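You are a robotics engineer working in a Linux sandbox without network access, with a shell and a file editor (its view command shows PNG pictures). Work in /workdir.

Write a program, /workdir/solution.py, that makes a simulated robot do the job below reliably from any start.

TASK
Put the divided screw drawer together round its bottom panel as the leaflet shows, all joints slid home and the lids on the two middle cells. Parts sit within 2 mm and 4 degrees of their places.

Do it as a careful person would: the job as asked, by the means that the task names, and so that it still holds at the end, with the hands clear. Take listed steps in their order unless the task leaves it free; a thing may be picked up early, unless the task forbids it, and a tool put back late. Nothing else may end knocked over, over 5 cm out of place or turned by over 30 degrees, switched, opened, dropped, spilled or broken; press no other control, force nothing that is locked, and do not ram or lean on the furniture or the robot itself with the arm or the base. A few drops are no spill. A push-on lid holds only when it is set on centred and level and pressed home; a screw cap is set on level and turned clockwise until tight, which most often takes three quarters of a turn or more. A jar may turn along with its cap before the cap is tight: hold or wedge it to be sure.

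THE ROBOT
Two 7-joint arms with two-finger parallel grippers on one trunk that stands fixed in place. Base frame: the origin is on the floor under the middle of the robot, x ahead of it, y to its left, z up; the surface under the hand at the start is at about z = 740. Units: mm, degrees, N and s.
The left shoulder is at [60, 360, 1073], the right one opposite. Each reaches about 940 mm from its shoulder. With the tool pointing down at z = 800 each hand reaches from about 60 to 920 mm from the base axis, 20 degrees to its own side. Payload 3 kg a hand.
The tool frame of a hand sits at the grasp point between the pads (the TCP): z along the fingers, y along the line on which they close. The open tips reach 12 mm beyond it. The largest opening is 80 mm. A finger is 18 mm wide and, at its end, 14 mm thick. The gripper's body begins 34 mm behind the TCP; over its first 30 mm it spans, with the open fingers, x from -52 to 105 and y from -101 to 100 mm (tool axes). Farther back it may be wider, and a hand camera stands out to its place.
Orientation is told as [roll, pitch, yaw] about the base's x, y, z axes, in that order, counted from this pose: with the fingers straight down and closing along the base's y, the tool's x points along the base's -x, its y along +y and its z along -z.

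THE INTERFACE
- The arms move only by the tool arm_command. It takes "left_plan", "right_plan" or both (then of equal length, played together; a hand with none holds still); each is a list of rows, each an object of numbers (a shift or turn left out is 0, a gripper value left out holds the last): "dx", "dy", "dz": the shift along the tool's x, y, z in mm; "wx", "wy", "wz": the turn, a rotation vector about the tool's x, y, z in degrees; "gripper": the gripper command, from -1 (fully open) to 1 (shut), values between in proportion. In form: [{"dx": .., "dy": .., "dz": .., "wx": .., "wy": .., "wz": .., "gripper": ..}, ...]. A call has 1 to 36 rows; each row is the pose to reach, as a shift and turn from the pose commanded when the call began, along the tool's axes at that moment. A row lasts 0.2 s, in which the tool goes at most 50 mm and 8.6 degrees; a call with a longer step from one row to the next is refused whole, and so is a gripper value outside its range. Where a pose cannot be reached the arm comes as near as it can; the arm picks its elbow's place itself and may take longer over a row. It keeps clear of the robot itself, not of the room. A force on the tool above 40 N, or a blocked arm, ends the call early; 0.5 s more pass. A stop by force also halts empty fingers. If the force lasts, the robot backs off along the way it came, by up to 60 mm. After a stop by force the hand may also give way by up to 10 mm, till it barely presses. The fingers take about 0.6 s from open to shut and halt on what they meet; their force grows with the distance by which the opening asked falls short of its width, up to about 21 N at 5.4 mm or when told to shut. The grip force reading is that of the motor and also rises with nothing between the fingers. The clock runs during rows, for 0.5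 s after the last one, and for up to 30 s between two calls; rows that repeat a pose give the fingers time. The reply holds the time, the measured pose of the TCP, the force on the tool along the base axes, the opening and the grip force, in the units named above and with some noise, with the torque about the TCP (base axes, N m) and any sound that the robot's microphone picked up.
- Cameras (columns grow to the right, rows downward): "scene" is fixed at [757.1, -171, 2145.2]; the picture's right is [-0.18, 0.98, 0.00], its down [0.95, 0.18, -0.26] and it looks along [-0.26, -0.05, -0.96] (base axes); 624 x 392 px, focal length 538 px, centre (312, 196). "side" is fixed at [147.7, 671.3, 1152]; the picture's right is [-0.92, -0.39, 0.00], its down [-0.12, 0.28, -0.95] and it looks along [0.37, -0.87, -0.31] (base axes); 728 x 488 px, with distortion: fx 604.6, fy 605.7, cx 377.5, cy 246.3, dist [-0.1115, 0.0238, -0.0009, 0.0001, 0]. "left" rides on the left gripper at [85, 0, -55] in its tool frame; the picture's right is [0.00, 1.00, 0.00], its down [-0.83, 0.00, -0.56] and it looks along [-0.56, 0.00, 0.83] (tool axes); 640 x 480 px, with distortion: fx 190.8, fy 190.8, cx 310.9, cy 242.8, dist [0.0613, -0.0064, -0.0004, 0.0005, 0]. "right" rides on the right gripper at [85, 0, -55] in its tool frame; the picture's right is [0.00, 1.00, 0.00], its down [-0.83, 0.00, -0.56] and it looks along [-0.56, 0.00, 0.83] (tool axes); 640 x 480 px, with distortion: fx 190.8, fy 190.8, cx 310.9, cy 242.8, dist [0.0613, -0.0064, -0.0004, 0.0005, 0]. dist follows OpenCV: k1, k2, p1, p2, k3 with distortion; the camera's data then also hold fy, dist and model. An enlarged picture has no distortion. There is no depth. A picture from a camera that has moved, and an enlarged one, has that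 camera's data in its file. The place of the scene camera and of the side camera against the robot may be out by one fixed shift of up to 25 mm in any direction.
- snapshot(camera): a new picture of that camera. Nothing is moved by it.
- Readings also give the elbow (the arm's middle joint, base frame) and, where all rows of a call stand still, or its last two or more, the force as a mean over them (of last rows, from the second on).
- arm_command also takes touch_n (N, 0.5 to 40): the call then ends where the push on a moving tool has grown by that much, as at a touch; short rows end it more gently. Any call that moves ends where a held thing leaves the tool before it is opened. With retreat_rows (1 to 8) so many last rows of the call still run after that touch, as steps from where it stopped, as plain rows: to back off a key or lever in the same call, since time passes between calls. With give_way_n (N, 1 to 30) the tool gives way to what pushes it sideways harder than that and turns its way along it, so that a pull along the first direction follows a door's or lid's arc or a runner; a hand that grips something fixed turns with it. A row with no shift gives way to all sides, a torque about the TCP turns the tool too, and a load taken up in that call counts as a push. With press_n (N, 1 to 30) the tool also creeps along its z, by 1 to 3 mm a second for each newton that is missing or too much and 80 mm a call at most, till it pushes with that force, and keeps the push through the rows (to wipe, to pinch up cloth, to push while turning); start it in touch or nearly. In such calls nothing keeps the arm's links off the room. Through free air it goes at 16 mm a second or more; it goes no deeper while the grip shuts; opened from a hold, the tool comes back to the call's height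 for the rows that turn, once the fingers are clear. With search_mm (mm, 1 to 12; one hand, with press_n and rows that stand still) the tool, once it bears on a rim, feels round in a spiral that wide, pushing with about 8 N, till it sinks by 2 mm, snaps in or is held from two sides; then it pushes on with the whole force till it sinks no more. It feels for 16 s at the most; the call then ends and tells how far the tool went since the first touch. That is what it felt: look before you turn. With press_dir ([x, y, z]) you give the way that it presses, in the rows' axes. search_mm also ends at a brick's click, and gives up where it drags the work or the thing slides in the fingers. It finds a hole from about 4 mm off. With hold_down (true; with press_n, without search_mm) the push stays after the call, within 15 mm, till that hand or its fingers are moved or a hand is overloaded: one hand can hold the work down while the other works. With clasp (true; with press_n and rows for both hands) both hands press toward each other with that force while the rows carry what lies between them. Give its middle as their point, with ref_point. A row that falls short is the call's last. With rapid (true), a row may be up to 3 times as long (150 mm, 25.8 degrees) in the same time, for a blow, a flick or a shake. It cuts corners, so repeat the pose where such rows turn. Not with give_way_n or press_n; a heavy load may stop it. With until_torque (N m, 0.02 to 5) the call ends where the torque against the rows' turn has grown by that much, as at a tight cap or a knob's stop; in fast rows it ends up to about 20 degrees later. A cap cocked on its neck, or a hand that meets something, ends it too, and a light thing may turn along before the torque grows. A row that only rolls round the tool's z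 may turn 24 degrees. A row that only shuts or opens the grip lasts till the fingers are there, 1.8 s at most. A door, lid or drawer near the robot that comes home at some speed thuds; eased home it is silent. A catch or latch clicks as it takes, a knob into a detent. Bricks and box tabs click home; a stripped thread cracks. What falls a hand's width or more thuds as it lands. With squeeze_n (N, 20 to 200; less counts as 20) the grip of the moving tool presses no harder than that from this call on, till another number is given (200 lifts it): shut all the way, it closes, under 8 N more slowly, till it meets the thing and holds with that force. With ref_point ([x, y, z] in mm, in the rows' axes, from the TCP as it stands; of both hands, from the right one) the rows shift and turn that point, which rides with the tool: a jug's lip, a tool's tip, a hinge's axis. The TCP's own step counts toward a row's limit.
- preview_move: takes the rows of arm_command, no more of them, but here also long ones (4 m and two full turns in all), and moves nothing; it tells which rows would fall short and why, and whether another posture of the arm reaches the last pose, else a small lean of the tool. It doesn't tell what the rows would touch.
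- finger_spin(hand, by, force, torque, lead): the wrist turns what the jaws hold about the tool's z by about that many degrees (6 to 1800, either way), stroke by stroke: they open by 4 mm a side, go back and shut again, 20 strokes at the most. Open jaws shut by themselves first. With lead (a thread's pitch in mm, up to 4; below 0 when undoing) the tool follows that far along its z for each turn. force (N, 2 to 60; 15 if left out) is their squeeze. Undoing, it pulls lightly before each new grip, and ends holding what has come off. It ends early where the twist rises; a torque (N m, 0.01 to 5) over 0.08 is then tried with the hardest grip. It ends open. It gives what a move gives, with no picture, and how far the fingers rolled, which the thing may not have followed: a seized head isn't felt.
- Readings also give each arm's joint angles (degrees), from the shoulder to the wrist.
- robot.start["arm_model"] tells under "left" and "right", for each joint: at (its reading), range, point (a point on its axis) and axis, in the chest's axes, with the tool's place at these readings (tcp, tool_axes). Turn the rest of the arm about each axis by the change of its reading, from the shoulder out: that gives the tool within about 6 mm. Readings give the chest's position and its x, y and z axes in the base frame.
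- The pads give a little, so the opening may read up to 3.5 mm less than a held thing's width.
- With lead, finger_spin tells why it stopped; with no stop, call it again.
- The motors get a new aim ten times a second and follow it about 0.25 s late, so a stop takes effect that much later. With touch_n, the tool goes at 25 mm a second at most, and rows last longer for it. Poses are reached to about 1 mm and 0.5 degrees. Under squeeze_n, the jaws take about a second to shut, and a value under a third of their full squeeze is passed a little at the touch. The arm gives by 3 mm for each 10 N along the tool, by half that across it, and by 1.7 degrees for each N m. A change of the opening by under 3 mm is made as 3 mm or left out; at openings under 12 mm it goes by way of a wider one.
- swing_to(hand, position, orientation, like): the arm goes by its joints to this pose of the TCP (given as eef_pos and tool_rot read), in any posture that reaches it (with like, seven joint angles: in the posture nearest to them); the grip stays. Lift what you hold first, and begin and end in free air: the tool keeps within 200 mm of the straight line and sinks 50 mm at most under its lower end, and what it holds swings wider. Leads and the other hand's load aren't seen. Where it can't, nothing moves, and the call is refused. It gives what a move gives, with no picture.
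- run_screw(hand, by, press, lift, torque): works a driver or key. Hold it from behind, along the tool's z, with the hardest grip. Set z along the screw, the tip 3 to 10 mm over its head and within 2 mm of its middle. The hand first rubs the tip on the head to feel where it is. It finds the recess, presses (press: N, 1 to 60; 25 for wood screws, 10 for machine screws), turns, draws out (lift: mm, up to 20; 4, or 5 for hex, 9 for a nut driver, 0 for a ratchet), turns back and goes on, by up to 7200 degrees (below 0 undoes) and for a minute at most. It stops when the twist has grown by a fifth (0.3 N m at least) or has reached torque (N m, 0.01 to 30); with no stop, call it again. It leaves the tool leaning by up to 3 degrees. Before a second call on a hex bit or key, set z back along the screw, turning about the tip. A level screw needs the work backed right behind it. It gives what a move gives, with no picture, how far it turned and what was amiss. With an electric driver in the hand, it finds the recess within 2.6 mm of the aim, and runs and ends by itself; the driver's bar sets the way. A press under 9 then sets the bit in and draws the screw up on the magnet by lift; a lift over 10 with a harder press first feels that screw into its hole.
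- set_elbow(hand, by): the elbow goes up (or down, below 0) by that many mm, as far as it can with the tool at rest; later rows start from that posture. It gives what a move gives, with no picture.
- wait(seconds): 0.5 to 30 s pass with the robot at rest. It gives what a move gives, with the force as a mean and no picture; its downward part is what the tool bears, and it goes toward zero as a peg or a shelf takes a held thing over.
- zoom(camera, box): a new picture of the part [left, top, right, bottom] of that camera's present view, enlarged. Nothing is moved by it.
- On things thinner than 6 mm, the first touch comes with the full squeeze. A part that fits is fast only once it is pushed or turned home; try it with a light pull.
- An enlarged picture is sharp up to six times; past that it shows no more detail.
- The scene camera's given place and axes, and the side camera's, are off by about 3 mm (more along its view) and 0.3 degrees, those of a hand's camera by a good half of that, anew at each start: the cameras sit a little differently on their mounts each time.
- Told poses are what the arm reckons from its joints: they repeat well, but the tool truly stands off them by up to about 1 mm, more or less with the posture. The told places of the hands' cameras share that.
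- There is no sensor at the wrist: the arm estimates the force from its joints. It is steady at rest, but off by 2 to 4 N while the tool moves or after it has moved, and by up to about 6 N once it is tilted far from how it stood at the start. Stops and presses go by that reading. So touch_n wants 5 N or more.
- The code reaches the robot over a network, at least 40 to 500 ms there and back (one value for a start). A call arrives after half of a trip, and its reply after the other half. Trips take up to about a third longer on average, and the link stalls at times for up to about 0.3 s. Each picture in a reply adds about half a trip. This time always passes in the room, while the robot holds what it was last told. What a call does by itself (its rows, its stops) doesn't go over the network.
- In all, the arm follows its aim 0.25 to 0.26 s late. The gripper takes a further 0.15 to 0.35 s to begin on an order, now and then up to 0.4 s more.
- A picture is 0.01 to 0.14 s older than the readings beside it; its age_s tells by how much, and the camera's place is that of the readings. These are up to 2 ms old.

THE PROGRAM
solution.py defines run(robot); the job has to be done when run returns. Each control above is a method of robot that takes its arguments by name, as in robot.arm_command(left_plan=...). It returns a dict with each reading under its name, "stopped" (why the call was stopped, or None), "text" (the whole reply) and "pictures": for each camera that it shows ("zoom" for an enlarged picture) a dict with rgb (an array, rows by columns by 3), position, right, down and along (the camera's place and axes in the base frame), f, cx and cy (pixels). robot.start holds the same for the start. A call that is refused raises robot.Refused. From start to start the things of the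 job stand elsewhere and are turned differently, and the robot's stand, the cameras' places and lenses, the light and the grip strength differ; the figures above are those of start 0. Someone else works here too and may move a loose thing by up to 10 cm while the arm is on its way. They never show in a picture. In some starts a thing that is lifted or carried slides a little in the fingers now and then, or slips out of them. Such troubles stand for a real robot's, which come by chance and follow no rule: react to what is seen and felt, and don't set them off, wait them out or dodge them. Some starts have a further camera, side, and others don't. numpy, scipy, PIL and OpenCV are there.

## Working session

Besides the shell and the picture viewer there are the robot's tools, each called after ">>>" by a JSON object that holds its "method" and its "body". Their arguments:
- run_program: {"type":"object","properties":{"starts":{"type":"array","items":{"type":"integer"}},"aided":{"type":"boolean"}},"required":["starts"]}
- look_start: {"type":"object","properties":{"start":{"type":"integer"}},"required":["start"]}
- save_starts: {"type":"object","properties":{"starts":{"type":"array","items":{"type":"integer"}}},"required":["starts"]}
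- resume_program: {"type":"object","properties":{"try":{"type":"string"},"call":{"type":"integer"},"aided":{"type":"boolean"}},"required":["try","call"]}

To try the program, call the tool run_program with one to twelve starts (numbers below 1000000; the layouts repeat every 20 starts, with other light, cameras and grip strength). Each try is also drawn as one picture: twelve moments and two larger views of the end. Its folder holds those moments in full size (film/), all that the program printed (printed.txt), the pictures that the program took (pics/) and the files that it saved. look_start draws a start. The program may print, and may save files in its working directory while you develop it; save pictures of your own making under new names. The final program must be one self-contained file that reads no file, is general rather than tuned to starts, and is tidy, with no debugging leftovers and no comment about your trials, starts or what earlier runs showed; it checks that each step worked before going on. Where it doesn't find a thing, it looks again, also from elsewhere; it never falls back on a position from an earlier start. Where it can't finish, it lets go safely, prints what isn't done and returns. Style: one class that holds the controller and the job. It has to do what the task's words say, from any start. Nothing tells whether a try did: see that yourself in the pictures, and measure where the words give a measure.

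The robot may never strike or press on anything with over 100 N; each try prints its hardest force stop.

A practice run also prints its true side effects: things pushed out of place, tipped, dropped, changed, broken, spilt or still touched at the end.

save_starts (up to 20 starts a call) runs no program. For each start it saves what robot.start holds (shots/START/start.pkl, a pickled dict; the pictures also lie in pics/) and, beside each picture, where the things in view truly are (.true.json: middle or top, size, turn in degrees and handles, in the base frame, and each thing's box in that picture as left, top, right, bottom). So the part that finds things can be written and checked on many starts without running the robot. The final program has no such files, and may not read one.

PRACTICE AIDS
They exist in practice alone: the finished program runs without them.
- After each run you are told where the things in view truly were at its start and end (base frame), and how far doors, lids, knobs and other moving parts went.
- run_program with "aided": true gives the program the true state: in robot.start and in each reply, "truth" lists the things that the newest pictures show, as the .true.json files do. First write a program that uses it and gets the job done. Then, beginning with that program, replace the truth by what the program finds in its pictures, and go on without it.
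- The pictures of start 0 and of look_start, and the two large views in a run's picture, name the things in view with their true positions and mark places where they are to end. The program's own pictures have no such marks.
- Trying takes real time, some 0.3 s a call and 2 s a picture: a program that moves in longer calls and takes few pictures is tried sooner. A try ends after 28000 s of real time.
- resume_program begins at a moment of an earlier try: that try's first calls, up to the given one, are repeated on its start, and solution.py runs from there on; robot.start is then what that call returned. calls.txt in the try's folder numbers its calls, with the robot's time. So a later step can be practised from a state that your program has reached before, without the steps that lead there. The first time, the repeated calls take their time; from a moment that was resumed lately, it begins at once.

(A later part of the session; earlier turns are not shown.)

>>> {"method": "run_program", "body": {"starts": [68,73,75,76,77,78], "aided": true}}

```text
start 68: the program ran to its end; ended at 1005 s after 560 calls; force stops 0; side effects: none; picture: runs/037_start68/film.png
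truly, at the start (base frame, mm): drawer bottom panel middle [565.0, -103.0, 743.0], turned 142.0 degrees; walnut drawer front middle [523.0, -443.0, 784.0], turned -81.0 degrees; drawer back middle [580.0, -434.0, 784.0], turned 99.0 degrees; dovetailed drawer side middle [600.0, 143.0, 784.0], turned 89.0 degrees; long divider middle [409.0, -461.0, 771.0], turned -81.0 degrees; walnut cell lid middle [357.0, -61.0, 752.0], turned -55.0 degrees; dovetailed drawer side middle [658.0, 142.0, 784.0], turned 89.0 degrees; long divider middle [466.0, -452.0, 771.0], turned -81.0 degrees; walnut cell lid middle [354.0, -176.0, 752.0], turned -118.0 degrees; short divider middle [426.0, 148.0, 771.0], turned -91.0 degrees; short divider middle [484.0, 146.0, 771.0], turned -91.0 degrees; short divider middle [542.0, 145.0, 771.0], turned -91.0 degrees; five-slot stand middle [542.0, 145.0, 752.0], turned -91.0 degrees; screw drawer leaflet middle [836.0, -262.0, 873.0], turned -96.0 degrees; four-slot stand middle [495.0, -448.0, 752.0], turned -81.0 degrees; backer insert middle [608.0, 655.0, 760.0], turned -86.0 degrees
truly, at the end (base frame, mm): drawer bottom panel middle [569.0, -100.0, 743.0], turned 142.0 degrees; walnut drawer front middle [516.0, -166.0, 776.0], turned -38.0 degrees; drawer back middle [621.0, -34.0, 776.0], turned 142.0 degrees; dovetailed drawer side middle [654.0, -168.0, 776.0], turned 52.0 degrees; long divider middle [585.0, -79.0, 769.0], turned -38.0 degrees; walnut cell lid middle [548.0, -84.0, 797.0], turned -128.0 degrees; dovetailed drawer side middle [483.0, -32.0, 776.0], turned -128.0 degrees; long divider middle [552.0, -121.0, 769.0], turned -38.0 degrees; walnut cell lid middle [589.0, -116.0, 797.0], turned 142.0 degrees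; short divider middle [610.0, -133.0, 769.0], turned -128.0 degrees; short divider middle [569.0, -100.0, 769.0], turned -128.0 degrees; short divider middle [527.0, -67.0, 769.0], turned -128.0 degrees; clamp board middle [500.0, 655.0, 747.0], turned -90.0 degrees; stop block middle [536.0, 685.0, 760.0], turned -90.0 degrees; four-slot stand middle [492.0, -448.0, 752.0], turned -81.0 degrees; backer insert middle [608.0, 655.0, 760.0], turned -86.0 degrees
right side: the part slipped out of the fingers
long divider 1: the part slipped out of the fingers
lid 2: the part slipped out of the fingers
The drawer is put together.

start 73: the program ran to its end; ended at 1140 s after 637 calls; force stops 0; side effects: none; picture: runs/037_start73/film.png
truly, at the start (base frame, mm): drawer bottom panel middle [504.0, -189.0, 743.0], turned -126.0 degrees; walnut drawer front middle [472.0, -381.0, 784.0], turned -99.0 degrees; drawer back middle [529.0, -390.0, 784.0], turned 81.0 degrees; dovetailed drawer side middle [497.0, 140.0, 784.0], turned 72.0 degrees; long divider middle [358.0, -362.0, 771.0], turned -99.0 degrees; walnut cell lid middle [360.0, 10.0, 752.0], turned -85.0 degrees; dovetailed drawer side middle [553.0, 122.0, 784.0], turned 72.0 degrees; long divider middle [415.0, -372.0, 771.0], turned -99.0 degrees; walnut cell lid middle [280.0, -440.0, 752.0], turned -4.0 degrees; short divider middle [332.0, 194.0, 771.0], turned -108.0 degrees; short divider middle [387.0, 176.0, 771.0], turned -108.0 degrees; short divider middle [442.0, 158.0, 771.0], turned -108.0 degrees; five-slot stand middle [442.0, 158.0, 752.0], turned -108.0 degrees; screw drawer leaflet middle [802.0, 8.0, 873.0], turned -93.0 degrees; four-slot stand middle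 [443.0, -376.0, 752.0], turned -99.0 degrees
truly, at the end (base frame, mm): drawer bottom panel middle [427.0, -97.0, 743.0], turned -149.0 degrees; walnut drawer front middle [383.0, -25.0, 776.0], turned -150.0 degrees; drawer back middle [470.0, -170.0, 776.0], turned 30.0 degrees; dovetailed drawer side middle [333.0, -153.0, 776.0], turned -59.0 degrees; long divider middle [440.0, -121.0, 769.0], turned -150.0 degrees; walnut cell lid middle [449.0, -84.0, 797.0], turned 31.0 degrees; dovetailed drawer side middle [521.0, -42.0, 776.0], turned 121.0 degrees; long divider middle [413.0, -75.0, 769.0], turned -150.0 degrees; walnut cell lid middle [404.0, -110.0, 797.0], turned 120.0 degrees; short divider middle [381.0, -125.0, 769.0], turned -59.0 degrees; short divider middle [427.0, -98.0, 769.0], turned -59.0 degrees; short divider middle [473.0, -71.0, 769.0], turned -59.0 degrees; hold-down arm middle [414.0, 749.0, 768.0], turned -90.0 degrees; hold-down arm middle [342.0, 749.0, 768.0], turned -90.0 degrees; clamp board middle [450.0, 755.0, 747.0], turned -90.0 degrees; four-slot stand middle [442.0, -376.0, 752.0], turned -99.0 degrees
short divider 2: the part slipped out of the fingers
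short divider 3: the part slipped out of the fingers
lid 1: the part slipped out of the fingers
The drawer is put together.

start 75: the program ran to its end; ended at 1677 s after 530 calls; force stops 0; side effects: none; picture: runs/037_start75/film.png
truly, at the start (base frame, mm): drawer bottom panel middle [544.0, -266.0, 743.0], turned -92.0 degrees; walnut drawer front middle [616.0, -590.0, 784.0], turned -119.0 degrees; drawer back middle [666.0, -618.0, 784.0], turned 61.0 degrees; dovetailed drawer side middle [563.0, 47.0, 784.0], turned 72.0 degrees; long divider middle [514.0, -534.0, 771.0], turned -119.0 degrees; walnut cell lid middle [350.0, -157.0, 752.0], turned 125.0 degrees; dovetailed drawer side middle [618.0, 29.0, 784.0], turned 72.0 degrees; long divider middle [565.0, -562.0, 771.0], turned -119.0 degrees; walnut cell lid middle [397.0, -533.0, 752.0], turned -13.0 degrees; short divider middle [398.0, 102.0, 771.0], turned -108.0 degrees; short divider middle [453.0, 83.0, 771.0], turned -108.0 degrees; short divider middle [508.0, 65.0, 771.0], turned -108.0 degrees; five-slot stand middle [508.0, 65.0, 752.0], turned -108.0 degrees; four-slot stand middle [590.0, -576.0, 752.0], turned -119.0 degrees; screw drawer leaflet middle [839.0, -126.0, 873.0], turned -87.0 degrees
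truly, at the end (base frame, mm): drawer bottom panel middle [544.0, -266.0, 743.0], turned -92.0 degrees; walnut drawer front middle [421.0, -261.0, 751.0], turned -97.0 degrees; drawer back middle [666.0, -618.0, 784.0], turned 61.0 degrees; dovetailed drawer side middle [562.0, 47.0, 784.0], turned 72.0 degrees; long divider middle [513.0, -534.0, 771.0], turned -119.0 degrees; walnut cell lid middle [350.0, -157.0, 752.0], turned 125.0 degrees; dovetailed drawer side middle [391.0, -65.0, 746.0], turned 168.0 degrees; long divider middle [564.0, -562.0, 771.0], turned -119.0 degrees; walnut cell lid middle [397.0, -533.0, 752.0], turned -13.0 degrees; short divider middle [397.0, 102.0, 771.0], turned -108.0 degrees; short divider middle [452.0, 84.0, 771.0], turned -108.0 degrees; short divider middle [507.0, 66.0, 771.0], turned -108.0 degrees; hold-down arm middle [392.0, 598.0, 768.0], turned -90.0 degrees; hold-down arm middle [464.0, 598.0, 768.0], turned -90.0 degrees; clamp board middle [500.0, 605.0, 747.0], turned -90.0 degrees; four-slot stand middle [590.0, -576.0, 752.0], turned -119.0 degrees
left side: the part slipped out of the fingers
front: not found: panel
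front: no hand gets at the fallen side
front: no hand gets at the fallen side
front: no hand gets at the fallen side
front: no hand gets at the fallen side
front: no hand gets at the fallen side
front: no hand gets at the fallen side
front: no hand gets at the fallen side
front: no hand gets at the fallen side
front: no hand gets at the fallen side
front: no hand gets at the fallen side
front: no hand gets at the fallen side
front: no hand gets at the fallen side
Not done: front, left side, right side, back, short divider 1, short divider 2, short divider 3, long divider 1, long divider 2, lid 1, lid 2

start 76: the program ran to its end; ended at 2200 s after 1197 calls; force stops 0; side effects: none; picture: runs/037_start76/film.png
truly, at the start (base frame, mm): drawer bottom panel middle [521.0, -192.0, 743.0], turned 45.0 degrees; walnut drawer front middle [477.0, -488.0, 784.0], turned -97.0 degrees; drawer back middle [535.0, -495.0, 784.0], turned 83.0 degrees; dovetailed drawer side middle [575.0, 122.0, 784.0], turned 81.0 degrees; long divider middle [362.0, -474.0, 771.0], turned -97.0 degrees; walnut cell lid middle [328.0, -154.0, 752.0], turned -18.0 degrees; dovetailed drawer side middle [632.0, 113.0, 784.0], turned 81.0 degrees; long divider middle [420.0, -481.0, 771.0], turned -97.0 degrees; walnut cell lid middle [332.0, -285.0, 752.0], turned 117.0 degrees; short divider middle [403.0, 149.0, 771.0], turned -99.0 degrees; short divider middle [460.0, 140.0, 771.0], turned -99.0 degrees; short divider middle [518.0, 131.0, 771.0], turned -99.0 degrees; screw drawer leaflet middle [822.0, -88.0, 873.0], turned -102.0 degrees; five-slot stand middle [518.0, 131.0, 752.0], turned -99.0 degrees; four-slot stand middle [449.0, -485.0, 752.0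], turned -97.0 degrees
truly, at the end (base frame, mm): drawer bottom panel middle [520.0, -192.0, 743.0], turned 46.0 degrees; walnut drawer front middle [459.0, -134.0, 776.0], turned -134.0 degrees; drawer back middle [581.0, -252.0, 776.0], turned 46.0 degrees; dovetailed drawer side middle [444.0, -271.0, 776.0], turned -44.0 degrees; long divider middle [538.0, -211.0, 769.0], turned -134.0 degrees; walnut cell lid middle [538.0, -174.0, 797.0], turned -45.0 degrees; dovetailed drawer side middle [595.0, -114.0, 776.0], turned 136.0 degrees; long divider middle [500.0, -174.0, 769.0], turned -134.0 degrees; walnut cell lid middle [501.0, -211.0, 797.0], turned 136.0 degrees; short divider middle [483.0, -231.0, 769.0], turned -44.0 degrees; short divider middle [519.0, -193.0, 769.0], turned -44.0 degrees; short divider middle [556.0, -155.0, 769.0], turned 136.0 degrees; hold-down arm middle [392.0, 649.0, 768.0], turned -90.0 degrees; hold-down arm middle [464.0, 649.0, 768.0], turned -90.0 degrees; four-slot stand middle [450.0, -485.0, 752.0], turned -97.0 degrees; clamp board middle [500.0, 655.0, 747.0], turned -90.0 degrees
left side: the part slipped out of the fingers
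left side: the part slipped out of the fingers
front: not found: panel
front: the part slipped out of the fingers
right side: it does not go into its joints
right side: it does not go into its joints
right side: the part slipped out of the fingers
back: the part slipped out of the fingers
short divider 1: the part slipped out of the fingers
The drawer is put together.

start 77: the program ran to its end; ended at 1038 s after 543 calls; force stops 0; side effects: none; picture: runs/037_start77/film.png
truly, at the start (base frame, mm): drawer bottom panel middle [518.0, -162.0, 743.0], turned -99.0 degrees; walnut drawer front middle [417.0, -589.0, 784.0], turned -119.0 degrees; drawer back middle [468.0, -617.0, 784.0], turned 61.0 degrees; dovetailed drawer side middle [497.0, 69.0, 784.0], turned 99.0 degrees; long divider middle [315.0, -533.0, 771.0], turned -119.0 degrees; walnut cell lid middle [283.0, -110.0, 752.0], turned 85.0 degrees; dovetailed drawer side middle [554.0, 78.0, 784.0], turned 99.0 degrees; long divider middle [366.0, -561.0, 771.0], turned -119.0 degrees; walnut cell lid middle [431.0, -354.0, 752.0], turned 131.0 degrees; short divider middle [325.0, 42.0, 771.0], turned -81.0 degrees; short divider middle [382.0, 51.0, 771.0], turned -81.0 degrees; short divider middle [439.0, 60.0, 771.0], turned -81.0 degrees; screw drawer leaflet middle [764.0, -123.0, 873.0], turned -88.0 degrees; five-slot stand middle [439.0, 60.0, 752.0], turned -81.0 degrees
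truly, at the end (base frame, mm): drawer bottom panel middle [504.0, -240.0, 743.0], turned -99.0 degrees; walnut drawer front middle [420.0, -226.0, 776.0], turned -99.0 degrees; drawer back middle [587.0, -253.0, 776.0], turned 81.0 degrees; dovetailed drawer side middle [487.0, -348.0, 776.0], turned -9.0 degrees; long divider middle [530.0, -244.0, 769.0], turned -99.0 degrees; walnut cell lid middle [507.0, -214.0, 797.0], turned 81.0 degrees; dovetailed drawer side middle [520.0, -132.0, 776.0], turned 171.0 degrees; long divider middle [477.0, -236.0, 769.0], turned -99.0 degrees; walnut cell lid middle [500.0, -267.0, 797.0], turned 171.0 degrees; short divider middle [495.0, -293.0, 769.0], turned 171.0 degrees; short divider middle [504.0, -240.0, 769.0], turned -9.0 degrees; short divider middle [512.0, -188.0, 769.0], turned 171.0 degrees; hold-down arm middle [414.0, 599.0, 768.0], turned -90.0 degrees; hold-down arm middle [342.0, 599.0, 768.0], turned -90.0 degrees; four-slot stand middle [389.0, -574.0, 752.0], turned -119.0 degrees; stop block middle [486.0, 635.0, 760.0], turned -90.0 degrees
front: the part slipped out of the fingers
short divider 2: the part slipped out of the fingers
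long divider 2: the part slipped out of the fingers
The drawer is put together.

start 78: the program ran to its end; ended at 976 s after 520 calls; force stops 0; side effects: none; picture: runs/037_start78/film.png
truly, at the start (base frame, mm): drawer bottom panel middle [540.0, -143.0, 743.0], turned -114.0 degrees; walnut drawer front middle [587.0, -529.0, 784.0], turned -96.0 degrees; drawer back middle [645.0, -536.0, 784.0], turned 84.0 degrees; dovetailed drawer side middle [555.0, 121.0, 784.0], turned 94.0 degrees; long divider middle [472.0, -516.0, 771.0], turned -96.0 degrees; walnut cell lid middle [342.0, -104.0, 752.0], turned -86.0 degrees; dovetailed drawer side middle [613.0, 125.0, 784.0], turned 94.0 degrees; long divider middle [530.0, -523.0, 771.0], turned -96.0 degrees; walnut cell lid middle [323.0, -421.0, 752.0], turned 103.0 degrees; short divider middle [381.0, 109.0, 771.0], turned -86.0 degrees; short divider middle [439.0, 113.0, 771.0], turned -86.0 degrees; short divider middle [497.0, 117.0, 771.0], turned -86.0 degrees; five-slot stand middle [497.0, 117.0, 752.0], turned -86.0 degrees; screw drawer leaflet middle [802.0, -149.0, 873.0], turned -89.0 degrees; four-slot stand middle [559.0, -526.0, 752.0], turned -96.0 degrees
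truly, at the end (base frame, mm): drawer bottom panel middle [540.0, -143.0, 743.0], turned -114.0 degrees; walnut drawer front middle [462.0, -109.0, 776.0], turned -113.0 degrees; drawer back middle [617.0, -177.0, 776.0], turned 67.0 degrees; dovetailed drawer side middle [496.0, -243.0, 776.0], turned -24.0 degrees; long divider middle [564.0, -153.0, 769.0], turned -113.0 degrees; walnut cell lid middle [551.0, -119.0, 797.0], turned -113.0 degrees; dovetailed drawer side middle [583.0, -43.0, 776.0], turned 156.0 degrees; long divider middle [515.0, -132.0, 769.0], turned -113.0 degrees; walnut cell lid middle [529.0, -167.0, 797.0], turned 156.0 degrees; short divider middle [519.0, -192.0, 769.0], turned -24.0 degrees; short divider middle [540.0, -143.0, 769.0], turned -24.0 degrees; short divider middle [561.0, -94.0, 769.0], turned -24.0 degrees; clamp board middle [450.0, 655.0, 747.0], turned -90.0 degrees; four-slot stand middle [558.0, -526.0, 752.0], turned -96.0 degrees
back: the part slipped out of the fingers
short divider 3: the part slipped out of the fingers
long divider 1: the part slipped out of the fingers
The drawer is put together.
```

```bash
cd /workdir; cat dev/notes.sh; dev/notes.sh runs/037_start75 | cut -c1-220 | head -120
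```

```text
#!/bin/bash
grep -E "^(=====|TROUBLE|NOTE)" $1/log.txt | grep -v unwind | sed -E 's/NOTE //; s/ +/ /g; s/([0-9])\.[0-9]+/\1/g; s/-0\b/0/g; s/\. / /g; s/\[ /[/; s/ \]/]/; s/\.\]/]/; s/^hand over \([^)]*\).*/HO/; s/^DROP (\w+).*/DROP/; s/^take (\w)\w+ (\w+) \(([^|]*)\|[^)]*\)/take \1 w\2 (\3)/; s/^shove (\w)\w+ \(([^|]*)\|[^)]*\) \(([^|]*)\|[^)]*\)/shove \1 \2> \3/; s/^truth err \[-?[012] -?[012] -?[012]\]//; s/^hunt \w+/hunt/' | grep -vE "^depth \[-?[01] -?[01] -?[01]\]|slipped out" | awk '/^=====/{printf "\n%s:",$0;next}{printf " %s;",$0}' | sed -E 's/===== //' | grep -v ":$" | awk '!s[$0]++' | cut -c1-${2:-700}; echo
 plan {'left side': 'above', 'lid 2': 'carry', 'short divider 2': 'above'};
left side: DROP; hunt (554 -98 745 | y168 p0 r86);  tilt 90; TROUBLE not found: panel; hunt (554 -97 744 | y168 p0 r86);  tilt 90; hunt (419 -260 750 | y-96 p0 r93);  tilt 95;
front: cost 1088; shove r 645 -116 754 > 606 -108 754  14; hunt (553 -97 744 | y168 p0 r86);  tilt 90; cost 1089; shove r 644 -115 754 > 605 -107 754  14; hunt (528 -92 744 | y168 p0 r86);  tilt 90; cost 1080; shove r 61
front: cost 1139; shove r 603 -107 754 > 485 -83 754  0; hunt (389 -64 744 | y168 p0 r86);  tilt 90; TROUBLE no hand gets at the fallen side; hunt (389 -64 744 | y168 p0 r86);  tilt 90; hunt (420 -261 749 | y-96 p0 r92);
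front: TROUBLE no hand gets at the fallen side; hunt (389 -64 744 | y168 p0 r86);  tilt 90; hunt (420 -261 750 | y-96 p0 r92);  tilt 95;
front: TROUBLE no hand gets at the fallen side; hunt (389 -64 744 | y168 p0 r86);  tilt 90; hunt (420 -261 750 | y-96 p0 r93);  tilt 95;
front: TROUBLE no hand gets at the fallen side; hunt (389 -64 745 | y168 p0 r86);  tilt 90; hunt (420 -261 750 | y-96 p0 r92);  tilt 95;
front: TROUBLE no hand gets at the fallen side;
```

```bash
cd /workdir; wc -l dev/src/*.py; cat dev/src/d_job.py
```

```text
   241 dev/src/a_geometry.py
   453 dev/src/b_vision.py
   456 dev/src/c_plan.py
   884 dev/src/d_job.py
  2034 total


class Trouble(Exception):
    """A step did not go as planned."""


class Stuck(Trouble):
    """The arm fell short of a pose."""


class Unseen(Trouble):
    """The pictures do not show the part in the fingers."""


class DrawerJob:
    CRUISE = 915.0
    SCATTER = np.array([0.45, 0.45, 0.45, 0.2, 0.2, 0.2])

    def __init__(self, robot):
        self.robot = robot
        self.tool, self.gap, self.force, self.joints = {}, {}, {}, {}
        self.held = None
        self.read(robot.start)
        self.aim = dict(self.tool)
        self.doubt = {h: np.diag(self.SCATTER ** 2) for h in SHOULDER}
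        self.lens = {h: self.view_of(h, robot.start["pictures"][h], np.eye(4)) for h in SHOULDER}
        self.mount = {h: np.eye(4) for h in SHOULDER}
        self.ground = np.full(MAP_SHAPE, TABLE, np.float32)
        self.calibrated = set()
        self.strays, self.misses, self.faults = [], [], []
        self.mat = None
        self.racks = [rack(kind) for kind in RACKS]
        self.built = {"panel": thing("panel", pose(z=TABLE + 3))}
        self.things = [self.built["panel"], *sum(self.racks, [])] + [thing("lid", pose(z=TABLE + 12.5)) for _ in range(2)]

    def log(self, *words):
        pass

    # ------------------------------------------------------------ moving

    def read(self, reply):
        for h in SHOULDER:
            roll, pitch, yaw = reply[h + "_tool_rot"]
            self.tool[h] = pose(*reply[h + "_eef_pos"], yaw, pitch, roll) @ DOWN
            self.gap[h] = reply[h + "_finger_gap"]
            self.force[h] = np.array(reply[h + "_contact_force"])
            self.joints[h] = list(reply[h + "_joint angles"])
        if self.held:
            self.held.part.T = self.tool[self.held.hand] @ self.held.grip

    def load(self, hand):
        return np.linalg.norm(self.force[hand])

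    def rows(self, hand, poses, opening=None):
        back = inv(self.aim[hand])
        rows = [dict(zip(("dx", "dy", "dz", "wx", "wy", "wz"), map(float, to_step(back @ T)))) for T in poses]
        if opening is not None:
            rows[0]["gripper"] = float(np.clip(1 - opening / 40, -1, 1))
        return {hand + "_plan": rows}

    def follow(self, hand, planned, doubt):
        """Keeps track of the commanded pose, from which all rows count but which no reading tells."""
        carry = adjoint(inv(planned) @ self.aim[hand])
        spread = carry @ self.doubt[hand] @ carry.T + np.diag((doubt * self.SCATTER) ** 2)
        scatter = self.SCATTER * max(self.load(hand) - 4, 1)
        gain = spread @ inv(spread + np.diag(scatter ** 2))
        miss = to_step(inv(planned) @ self.tool[hand])
        self.aim[hand], self.doubt[hand] = planned @ to_pose(gain @ miss), spread - gain @ spread
        self.log("miss", miss)

    def play(self, hand, poses, opening=None, **options):
        """Runs the tool through the poses and tells whether a touch ended that early."""
        for first in range(0, len(poses), 36):
            part, start = poses[first:first + 36], self.aim[hand]
            reply = self.robot.arm_command(**self.rows(hand, part, opening), **options)
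            self.read(reply)
            stop, end = reply["stopped"] or "", part[-1].copy()
            touched = "on the row's line" in stop
            short = not stop and np.abs(to_step(inv(end) @ self.tool[hand])).max() > 9 and self.load(hand) < 10
            if touched:
                way = unit((end - start)[:3, 3])
                end[:3, 3] = start[:3, 3] + way * (way @ (self.tool[hand] - start)[:3, 3])
                self.follow(hand, end, np.array([1, 1, 2, 0.3, 0.3, 0.3]))
            elif stop or short:
                self.aim[hand] = self.tool[hand]
                self.follow(hand, self.tool[hand], 3)
            else:
                self.follow(hand, end, 0.1)
            if self.held and (self.gap[self.held.hand] < 2 or "left the tool" in stop):
                self.strays.append(self.held.part)
                self.held = None
                raise Trouble("the part slipped out of the fingers")
            if short:
                raise Stuck("the arm does not reach that far")
            if stop and "touch_n" not in options:
                raise Trouble(stop)
            if stop:
                return True
        return False

    def move(self, hand, target, opening=None, shift=35.0, **options):
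        return self.play(hand, straight(hand, self.aim[hand], target, shift, 7.5), opening, **options)

    def shift(self, hand, by, pace, **options):
        return self.move(hand, pose(*by) @ self.aim[hand], shift=pace, **options)

    def grip(self, hand, opening):
        self.play(hand, [self.aim[hand]] * 2, opening)

    def rise(self, hand, z, opening=None):
        if self.aim[hand][2, 3] < z - 1:
            self.move(hand, raised(self.aim[hand], z - self.aim[hand][2, 3]), opening, 20.0)

    def travel(self, hand, target, opening=None):
        """Goes up, over and down to the target."""
        self.get_ready(hand)
        self.rise(hand, self.CRUISE)
        self.move(hand, raised(target, max(self.CRUISE - target[2, 3], 0)), opening)
        if target[2, 3] < self.CRUISE:
            self.move(hand, target, shift=20.0)

    def reaches(self, hand, tools):
        """Whether the arm can visit these poses one after the other."""
        self.get_ready(hand)
        poses = [self.aim[hand]]
        for T in tools:
            over = raised(T, max(self.CRUISE - T[2, 3], 0))
            poses += straight(hand, poses[-1], over, 150.0, 30.0) + [T, over]
        return self.possible(self.rows(hand, poses[1:37]))

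    def possible(self, plans):
        reply = self.robot.preview_move(**plans)
        return not any(reply.get(hand + " hand would fall short") for hand in SHOULDER)

    def parked(self, hand):
        return np.abs(to_step(inv(PARK[hand]) @ self.tool[hand])).max() < 20

    def park(self, hand):
        """Takes the hand out of the way, and unwinds the arm there if its many turns have twisted it."""
        if not self.parked(hand):
            self.rise(hand, 980.0)
            with suppress(Stuck):
                self.move(hand, PARK[hand], shift=45.0)
        if not self.parked(hand) or abs(self.joints[hand][2]) > 40:
            self.log("NOTE unwind", self.joints[hand])
            with suppress(self.robot.Refused):
                self.read(self.robot.swing_to(hand=hand, position=PARK[hand][:3, 3].tolist(), orientation=[0, 0, 0],
                                              like=PARKED_JOINTS))
                self.follow(hand, PARK[hand], 3)

    def get_ready(self, hand):
        self.park(OTHER[hand])
        if abs(self.joints[hand][2]) > (85 if self.held else 55):
            self.park(hand)

    # ------------------------------------------------------------ looking

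    def view_of(self, hand, picture, mount):
        view = make_view(picture, hand, self.tool[hand], self.gap[hand])
        view.camera = view.told @ mount
        return view

    def look(self, hand, points=None):
        """A picture from the hand's camera, enlarged to the points if any are given."""
        if points is None:
            return self.view_of(hand, self.robot.snapshot(camera=hand)["pictures"][hand], self.mount[hand])
        lens = self.lens[hand]
        size = np.array(lens.image.shape[1::-1], float)
        uv = np.clip(project(lens, apply(lens.tool @ inv(self.tool[hand]), points)), 0, size * (1, 0.85))
        span = size * np.clip((1.06 * np.ptp(uv, axis=0) + 12) / size, 1 / 6, 1).max()
        corner = np.clip((uv.min(0) + uv.max(0) - span) / 2, 0, size - span)
        reply = self.robot.zoom(camera=hand, box=[float(v) for v in (*corner, *(corner + span))])
        return self.view_of(hand, reply["pictures"]["zoom"], self.mount[hand])

    def others(self, *things):
        return without(self.things, things)

    def near(self, part):
        """The things that reach high enough and close enough to hide some of the part."""
        low = bottom_of(part)
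        return [t for t in self.others(part) if t.T[2, 3] + t.shape.half[2] > low + 3
                and np.linalg.norm((t.T - part.T)[:2, 3]) < 200]

    def refit(self, views, things, least=0.5, **options):
        """Moves the things, as one, to where the pictures show them, if they do. After a poor fit it searches wider."""
        result = fit(views, things, self.others(*things), **options)
        if result.support < 0.75 and any(options.get("window", ())):
            wider = fit(views, things, self.others(*things), **{**options, "window": np.multiply(options["window"], 3)})
            result = wider if wider.support > result.support + 0.08 else result
        self.log("fit", [t.kind for t in things], result)
        if result.support >= least:
            for t in things:
                t.T = result.motion @ t.T
        return result.support >= least

    def groups(self):
        """The things that move as one: the drawer, the stands with their boards, and each part that stands alone."""
        groups = [list(self.built.values())] + self.racks
        return groups + [[t] for t in self.others(*sum(groups, []), *self.strays, self.held and self.held.part)]

    def lose(self, part):
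        """Marks a part as a stray: one that has to be searched for and taken up as it lies."""
        self.racks = [without(group, [part]) for group in self.racks]
        self.strays = without(self.strays, [part]) + [part]

    def survey(self):
        """Looks over the whole mat, and again from elsewhere if need be, until everything is accounted for."""
        views = []
        for spots in SURVEYS:
            for hand, x, y, z, yaw in spots:
                self.travel(hand, pose(x, y, z, yaw) @ DOWN)
                views.append(self.look(hand))
            self.mat = mat_of(plan_view(views, TABLE))
            missing = self.locate(views, self.groups())
            if not missing:
                self.ground = ground_of(views, self.things, self.mat)
                return
        for t in missing:
            if t.kind == "panel" and 1 < len(self.built) < 4:
                self.strays.append(self.built.popitem()[1])
            elif t.kind in THICKNESS and self.mat[map_cells(t.T[:2, 3])]:
                self.strays.append(t)
        raise Trouble("not found: " + ", ".join(t.kind for t in missing))

    def locate(self, views, groups):
        """Brings the groups to where the pictures show them, and gives the first thing of each that they do not."""
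        plans = cache(lambda z: plan_view(views, z))
        moved = [group for group in groups if not self.refit(views, group, 0.62, window=(5, 5, 0, 0, 0, 3))]
        return [group[0] for group in moved if not self.search(views, plans, group)]

    def search(self, views, plans, group):
        """Searches the mat for a group of things, and moves it to where it is found. A lone board may have fallen
        over, and is left to a closer search."""
        kind, others, home = group[0].kind, self.others(*group), inv(levelled(group[0].T, 0))
        if kind in THICKNESS and kind != "lid":
            return False
        model = [thing(t.kind, home @ t.T) for t in group]
        period = SYMMETRY.get(kind, 360) if len(group) == 1 else 360
        allowed = self.mat & (height_map(self.ground, others, 0) <= TABLE + 6)
        results = []
        for score, T in scan(plans, model, allowed, np.arange(0, period, 9 if kind == "lid" else 3), 4):
            result = fit(views, [thing(t.kind, T @ t.T) for t in model], others, window=(5, 5, 0, 0, 0, 4))
            results.append((result.support * min(result.seen / 80, 1) + 0.3 * score, result.motion @ T))
        merit, T = max(results, key=lambda result: result[0], default=(0, None))
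        self.log("search", kind, [round(float(r[0]), 2) for r in results], T)
        if merit > 0.95:
            for t in group:
                t.T = T @ home @ t.T
        return merit > 0.95

    def look_round(self, point):
        """Four close pictures of what lies round a point."""
        hand = min(SHOULDER, key=lambda hand: abs(np.linalg.norm(point - SHOULDER[hand]) - 560))
        x, y = within_reach(hand, point, 55)
        views = []
        for turn in (-135, -45, 45, 135):
            yaw = bearing(hand, pose(x, y)) + WRIST_MIDDLE[hand] + turn
            self.travel(hand, pose(x, y, 1000, yaw) @ pose(-45) @ DOWN)
            views.append(self.look(hand, apply(pose(*point, 0, yaw), border((-170, -170), (170, 170), TABLE + 20, 340))))
        return views

    def hunt(self, part):
        """Finds how a stray part lies: where it was last, or else round about."""
        for point in part.T[:2, 3] + [(0, 0), (-150, 0), (0, 170), (0, -170), (150, 0)]:
            views = self.look_round(point)
            self.locate(views, [group for group in self.groups()
                                if min(np.linalg.norm(t.T[:2, 3] - point) for t in group) < 200])
            T = find_fallen(views, part, self.others(part))
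            self.log("NOTE hunt", part.kind, T)
            if T is not None:
                part.T = T
                return
        raise Trouble(f"not found: {part.kind}")

    def calibrate(self, hand):
        """Finds how the hand's camera truly sits, from pictures of the panel at several turns of the wrist."""
        panel = self.built["panel"]
        x, y = within_reach(hand, panel.T[:2, 3])
        middle = bearing(hand, pose(x, y))
        views = []
        for turn, aside, z in ((-80, 0, 930), (0, -110, 960), (0, 110, 960), (80, 0, 930), (0, 0, self.CRUISE)):
            self.travel(hand, pose(x, y, z, middle) @ pose(0, aside, 0, turn) @ DOWN, 80)
            views.append(self.look(hand, apply(panel.T, 1.05 * panel.shape.corners)))
        measured = thing("panel", panel.T)
        support = fit_together(views, [measured], self.others(panel), [(10, 10, 0, 0, 0, 5)], [0] * 5, (2.5,) * 3 + (0.3,) * 3, 8)
        self.log("mount", hand, support, to_step(inv(views[0].told) @ views[0].camera))
        if support[0] < 0.6:
            raise Trouble("the panel is not where it was")
        self.mount[hand], panel.T = inv(views[0].told) @ views[0].camera, measured.T
        self.calibrated.add(hand)

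    def look_at_drawer(self, hand, turn):
        """Measures each built part in two pictures from above, and gives its ends' errors against its place."""
        parts, views = list(self.built.values()), []
        middle = pose(*self.frame()[:2, 3], 960, yaw_of(self.frame()))
        middle = min((middle @ pose(yaw=k) for k in range(0, 360, 90)),
                     key=lambda T: abs(wrist_turn(hand, T @ DOWN) - turn))
        for x, y in ((5, -55), (85, 55)):
            tool = middle @ pose(x, y) @ DOWN
            tool[:2, 3] = within_reach(hand, tool[:2, 3])
            self.travel(hand, tool, 80)
            views.append(self.look(hand, np.concatenate([apply(t.T, 1.04 * t.shape.corners[1::2]) for t in parts])))
< truncated lines 308-588 >
... loose, self.misses), self.ground)
            awkward = not options or options[0].cost > 250
            for o in options:
                hand, grips = (o.hand, [o.grip]) if o.grip.upright else (OTHER[o.hand], any_grips(part.kind))
                o.cost += detour(hand, part.kind, grips, self.place_for(part))
            if awkward:
                options += with_hands(shoves(part, fixed, loose, self.mat), self.ground)
            options.sort(key=lambda o: o.cost)
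            option = next((o for o in options[:20] if self.reaches(o.hand, o.tools)), None)
            if not option:
                break
            self.log("NOTE cost", float(option.cost))
            if not option.grip:
                self.shove(part, option)
            elif option.blockers:
                blocker = option.blockers[0]
                self.log("NOTE blocker", blocker.kind)
                taken = np.maximum(self.workplace(40), height_map(self.ground, [part], 110))
                self.set_aside(blocker, self.place_for(blocker), taken)
            else:
                return self.take_up(part, option)
            self.hunt(part)
        raise Trouble(f"no hand gets at the fallen {part.kind}")

    def take_up(self, part, option):
        hand, grip, (entry, tool) = option.hand, option.grip, option.tools
        self.log("NOTE take", hand, grip.width, inv(grip.T), "usual" * grip.usual, tilt_of(tool @ DOWN), option.opening)
        self.misses.append(grip.T)
        self.travel(hand, entry @ pose(z=-55), option.opening)
        try:
            deeper = 0 if grip.width < 20 else 1.5 if THICKNESS[part.kind] < 10 else -1.5
            self.move(hand, entry @ pose(z=deeper), shift=4.0, touch_n=7)
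            self.log("NOTE depth", to_step(inv(entry) @ self.tool[hand])[:3])
            if (inv(entry) @ self.tool[hand])[2, 3] < -5.5:
                raise Trouble("the fingers met something on their way down")
            if np.linalg.norm((tool - entry)[:3, 3]) > 1:
                self.move(hand, tool, shift=3.0, touch_n=12)
            part.T = option.righted
            self.seize(hand, part, grip.T, grip.width, upright=grip.upright)
        except Trouble:
            self.back_off(hand)
            raise
        self.shift(hand, 30 * unit((0, 0, 1) - tool[2, 1] * tool[:3, 1]), 5.0)
        self.rise(hand, self.CRUISE)
        if not grip.upright:
            grip = self.hand_over()
        self.misses = []
        if not grip.usual:
            self.unload()

    def can_meet(self, giver, tools):
        taker = OTHER[giver]
        offer = straight(giver, self.aim[giver], tools[giver], 150.0, 30.0)
        come = straight(taker, self.aim[taker], tools[taker] @ pose(z=-70), 150.0, 30.0) + [tools[taker]]
        return self.possible({**self.rows(giver, offer + offer[-1:] * len(come)),
                              **self.rows(taker, [self.aim[taker]] * len(offer) + come)})

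    def hand_over(self):
        """Passes the held part to the other hand, and gives the grip in which that one has it."""
        giver, part = self.held.hand, self.held.part
        taker = OTHER[giver]
        self.rise(giver, 980.0)
        options = handovers(giver, part.kind, self.held.grip, self.gap[giver], self.place_for(part))
        option = next((option for option in options[:120:3] if self.can_meet(giver, option.tools)), None)
        if not option:
            raise Trouble("the hands cannot meet")
        grip = option.grip
        self.log("NOTE hand over", inv(grip.T), option.tools[giver], option.tools[taker])
        self.move(giver, option.tools[giver])
        try:
            self.move(taker, option.tools[taker] @ pose(z=-70), grip.width + 18)
            views = [self.look(hand, apply(part.T, 1.1 * part.shape.corners)) for hand in SHOULDER]
            self.refit(views, [part], 0.45, sigma=(4, 4, 4, 4, 4, 4), window=(3, 3, 3, 0, 0, 0), top_only=False)
            self.held.grip = inv(self.tool[giver]) @ part.T
            if self.move(taker, part.T @ inv(grip.T), shift=5.0, touch_n=10):
                raise Trouble("the other hand does not get at the part")
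            self.seize(taker, part, grip.T, grip.width)
            self.grip(giver, self.gap[giver] + 20)
        finally:
            empty = OTHER[self.held.hand] if self.held else taker
            self.back_off(empty)
            self.park(empty)
        return grip

    def shove(self, part, option):
        hand, (start, end) = option.hand, option.tools
        self.log("NOTE shove", hand, start, end, option.opening)
        self.travel(hand, raised(start, 50), option.opening)
        if self.move(hand, start, shift=4.0, touch_n=7):
            self.shift(hand, (0, 0, 1.5), 2.0)
        way, before = (end - start)[:3, 3], self.tool[hand]
        self.shift(hand, way, 5.0, touch_n=12)
        part.T = pose(*(self.tool[hand] - before)[:3, 3]) @ part.T
        self.shift(hand, (0, 0, 8) - 8 * unit(way), 3.0)

    # ------------------------------------------------------------ making room

    def workplace(self, margin):
        """The ground, with the finished drawer and a margin round it."""
        return np.maximum(self.ground, height_map(np.zeros_like(self.ground), drawer_at(self.frame()), margin))

    def make_room(self):
        """Pushes the panel to where there is room for the walls and the hands reach, and clears away what hinders."""
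        panel, barred = self.built["panel"], set()
        lids = [t for t in self.things if t.kind == "lid"]
        for attempt in range(20):
            fixed = self.others(panel, *lids)
            pushes = plan_pushes(panel.T, self.ground, self.mat, fixed, barred)
            self.log("PUSHES", None if pushes is None else [(p.hand, p.way, site_of(p.panels[-1]).round()) for p in pushes])
            if pushes is None or (attempt > 10 and len(pushes) > 2):
                self.clear_wall()
                continue
            site = pushes[-1].panels[-1] if pushes else panel.T
            taken = np.maximum(height_map(self.ground, drawer_at(site), 6), sweep(pushes))
            for lid in lids:
                if ((taken[footprint(apply(lid.T, lid.shape.corners))] > TABLE).any()
                        or not carries(lid, self.place_for(lid, site), height_map(taken, fixed, 0))):
                    self.unload()
                    self.set_aside(lid, self.place_for(lid, site), taken)
            if not pushes:
                panel.T = min((panel.T, panel.T @ pose(yaw=180)), key=lambda T: awkwardness(T, fixed, self.ground))
                return
            if self.held:
                self.unload()
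            elif self.push(pushes[0]):
                barred = set()
            else:
                barred.add(pushes[0].way)
        raise Trouble("the panel does not go where there is room")

    def clear_wall(self):
        """Takes the wall that is nearest to the panel out of its stand."""
        walls = [t for group in self.racks for t in group if t.kind in ("front", "back", "side")]
        if not walls:
            raise Trouble("there is no room round the panel")
        wall = min(walls, key=lambda t: np.linalg.norm((t.T - self.frame())[:2, 3]))
        self.unload()
        self.set_aside(wall, self.place_for(wall), self.workplace(110))

    def push(self, push):
        """Tells whether the fingers got down beside the panel to push it."""
        hand, panel = push.hand, self.built["panel"]
        if not self.reaches(hand, push.tools[[0, -1]]):
            return False
        self.travel(hand, raised(push.tools[0], 110), 80)
        self.find_panel(hand, (4, 4, 0, 0, 0, 2))
        tools = panel.T @ inv(push.panels[0]) @ push.tools
        self.move(hand, raised(tools[0], 100), shift=15.0)
        self.move(hand, tools[0], shift=5.0, touch_n=10)
        down = (self.tool[hand] - tools[0])[2, 3] < 2
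        if down:
            self.play(hand, [T for a, b in zip(tools, tools[1:]) for T in straight(hand, a, b, 5.0, 5.0)], touch_n=15)
            panel.T = levelled(self.tool[hand] @ inv(push.tools[1]) @ push.panels[1], TABLE + 3)
            back = self.aim[hand] @ inv(push.tools[1]) @ push.panels[1] @ inv(push.panels[0]) @ push.tools[0]
            self.move(hand, raised(back, 8), shift=3.0)
        self.rise(hand, self.CRUISE)
        self.log("PUSHED", panel.T)
        self.find_panel(hand, (12, 12, 0, 0, 0, 8))
        self.log("PUSHED", panel.T)
        return down

    def find_panel(self, hand, window):
        panel = self.built["panel"]
        if not self.refit([self.look(hand, apply(panel.T, 1.2 * panel.shape.corners))], [panel], 0.6, window=window):
            raise Trouble("the panel is not where it was")

    # ------------------------------------------------------------ the job

    def prepare(self):
        if self.mat is None:
            self.survey()
        for hand in sorted(set(SHOULDER) - self.calibrated):
            self.calibrate(hand)
        self.make_room()

    def fetch(self, step):
        place = joint_target(step, self.built)[0]
        if self.held:
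            hand, grip = self.held.hand, self.held.grip
            for turn in turns_for(hand, step.kind, grip, place):
                if self.reaches(hand, [place @ pose(yaw=turn) @ inv(grip)]):
                    self.held.turn = turn
                    return
            self.unload()
        parts = [t for t in self.others(*self.built.values())[::-1] if t.kind == step.kind]
        carry = self.choose_carry(parts[:1], place) or self.choose_carry(parts, place)
        if not carry:
            self.set_aside(parts[0], place, self.workplace(15))
            carry = self.choose_carry(parts, place)
        if not carry:
            raise Trouble("no hand reaches both the part and its place")
        self.pick(carry)

    def add(self, step):
        """Does one step of the leaflet and checks it."""
        self.log("=====", step.name)
        while self.strays:
            self.unload()
            self.rescue(self.strays[0])
        if self.held and self.held.part.kind != step.kind:
            self.unload()
        if len(self.built) == 1:
            self.prepare()
        self.fetch(step)
        held = self.held
        self.insert(step)
        if step.name in WALLS:
            owner = "panel" if step.name == "front" else "front"
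            self.draw_up(self.built[owner].T @ inv(PLACES[owner]) @ step.place)
        self.let_go()
        held.part.T = levelled(held.part.T @ pose(yaw=-held.turn), TABLE + 3 + step.place[2, 3])
        self.built[step.name] = held.part
        self.faults = self.inspect(held.hand)
        faults = [name for name in self.faults if name == step.name or name.startswith("lid")]
        self.strays += [self.built.pop(name) for name in faults]
        if faults:
            raise Trouble("it does not sit in its place")

    def inspect(self, hand):
        """Presses down what stands proud, closes the dovetails once the short dividers are in, and names the parts
        that are still not in their places."""
        for attempt in range(4):
            errors = self.look_at_drawer(hand, 90 * (attempt % 2))
            faults = [name for name in list(self.built)[1:]
                      if name not in errors or errors[name][:, 2].max() > 2 or np.abs(errors[name]).max() > 5]
            if attempt == 3:
                break
            if faults and faults[0] in errors:
                self.press_down(faults[0], errors[faults[0]])
            elif not faults and "short divider 3" in self.built and attempt < 2 and gaping(errors) > 1.0:
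                self.close_up()
            elif not faults:
                break
        return faults

    def touch(self, tools, opening, force):
        """Takes the first of the ways (from, to) that an arm can go, and goes it till the fingertips bear that force."""
        heights = height_map(self.ground, self.others(*self.built.values()))
        ways = [(hand, way) for hand, way in product(SHOULDER, tools)
                if above(heights, apply(way[0], hand_points(opening))) and abs(wrist_turn(hand, way[0])) < WRIST_RANGE - 6]
        for hand, (start, end) in sorted(ways, key=lambda way: abs(stretch(way[0], way[1][0]) - 520)):
            if self.reaches(hand, [start, end]):
                self.travel(hand, raised(start, 50), opening)
                if not self.move(hand, start, shift=5.0, touch_n=10):
                    self.move(hand, end, shift=2.5, touch_n=force)
                    self.move(hand, raised(start, 5), shift=3.0)
                return self.rise(hand, self.CRUISE)

    def close_up(self):
        """Pushes low on the front or the back until the whole drawer slides, which takes up the dovetails' play."""
        self.log("NOTE close up")
        stances = [(self.built[name].T @ pose(0, -8, -1, 90), pose(pitch=-10) @ pose(-9, 0, 12, flip) @ DOWN)
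                   for name in ("back", "front") for flip in (0, 180)]
        self.touch([[face @ pose(depth) @ stance for depth in (-8, 8)] for face, stance in stances], 80, 15)

    def press_down(self, name, ends):
        part = self.built[name]
        x, _, z = part.shape.half
        along = 0 if part.kind == "lid" else np.clip(np.ptp(ends[:, 2]), 0, 2) * 0.3 * x * np.sign(ends[1, 2] - ends[0, 2])
        self.log("NOTE press", name)
        self.touch([[part.T @ pose(along, 0, z + 12 + height, turn) @ DOWN for height in (ends[:, 2].max() + 8, -6)]
                    for turn in (0, 180)], 0, 15)

    def recover(self):
        """Gets the hands clear, finds out anew where everything is, and frees the hands."""
        for hand in sorted(SHOULDER, key=lambda hand: -self.tool[hand][2, 3]):
            self.park(hand)
        for part in self.strays:
            self.hunt(part)
        self.survey()
        self.unload()

    def withdraw(self):
        """Stands a part that is still in the fingers on the mat, and takes both hands away."""
        with suppress(Trouble, self.robot.Refused):
            self.unload()
        for hand in SHOULDER:
            with suppress(Trouble, self.robot.Refused):
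                self.park(hand)

    def missing(self):
        return [step for step in STEPS if step.name not in self.built]

    def work(self):
        troubles, shaken = 0, False
        while self.missing() and troubles < 14:
            try:
                if shaken:
                    self.recover()
                shaken = False
                self.add(self.missing()[0])
            except (Trouble, self.robot.Refused) as trouble:
                print(f"{self.missing()[0].name}: {trouble}")
                self.log("TROUBLE", trouble)
                troubles, shaken = troubles + 1, True
        faults = [step.name for step in self.missing()] or self.faults
        self.withdraw()
        print("Not done: " + ", ".join(faults) if faults else "The drawer is put together.")


def run(robot):
    DrawerJob(robot).work()
```

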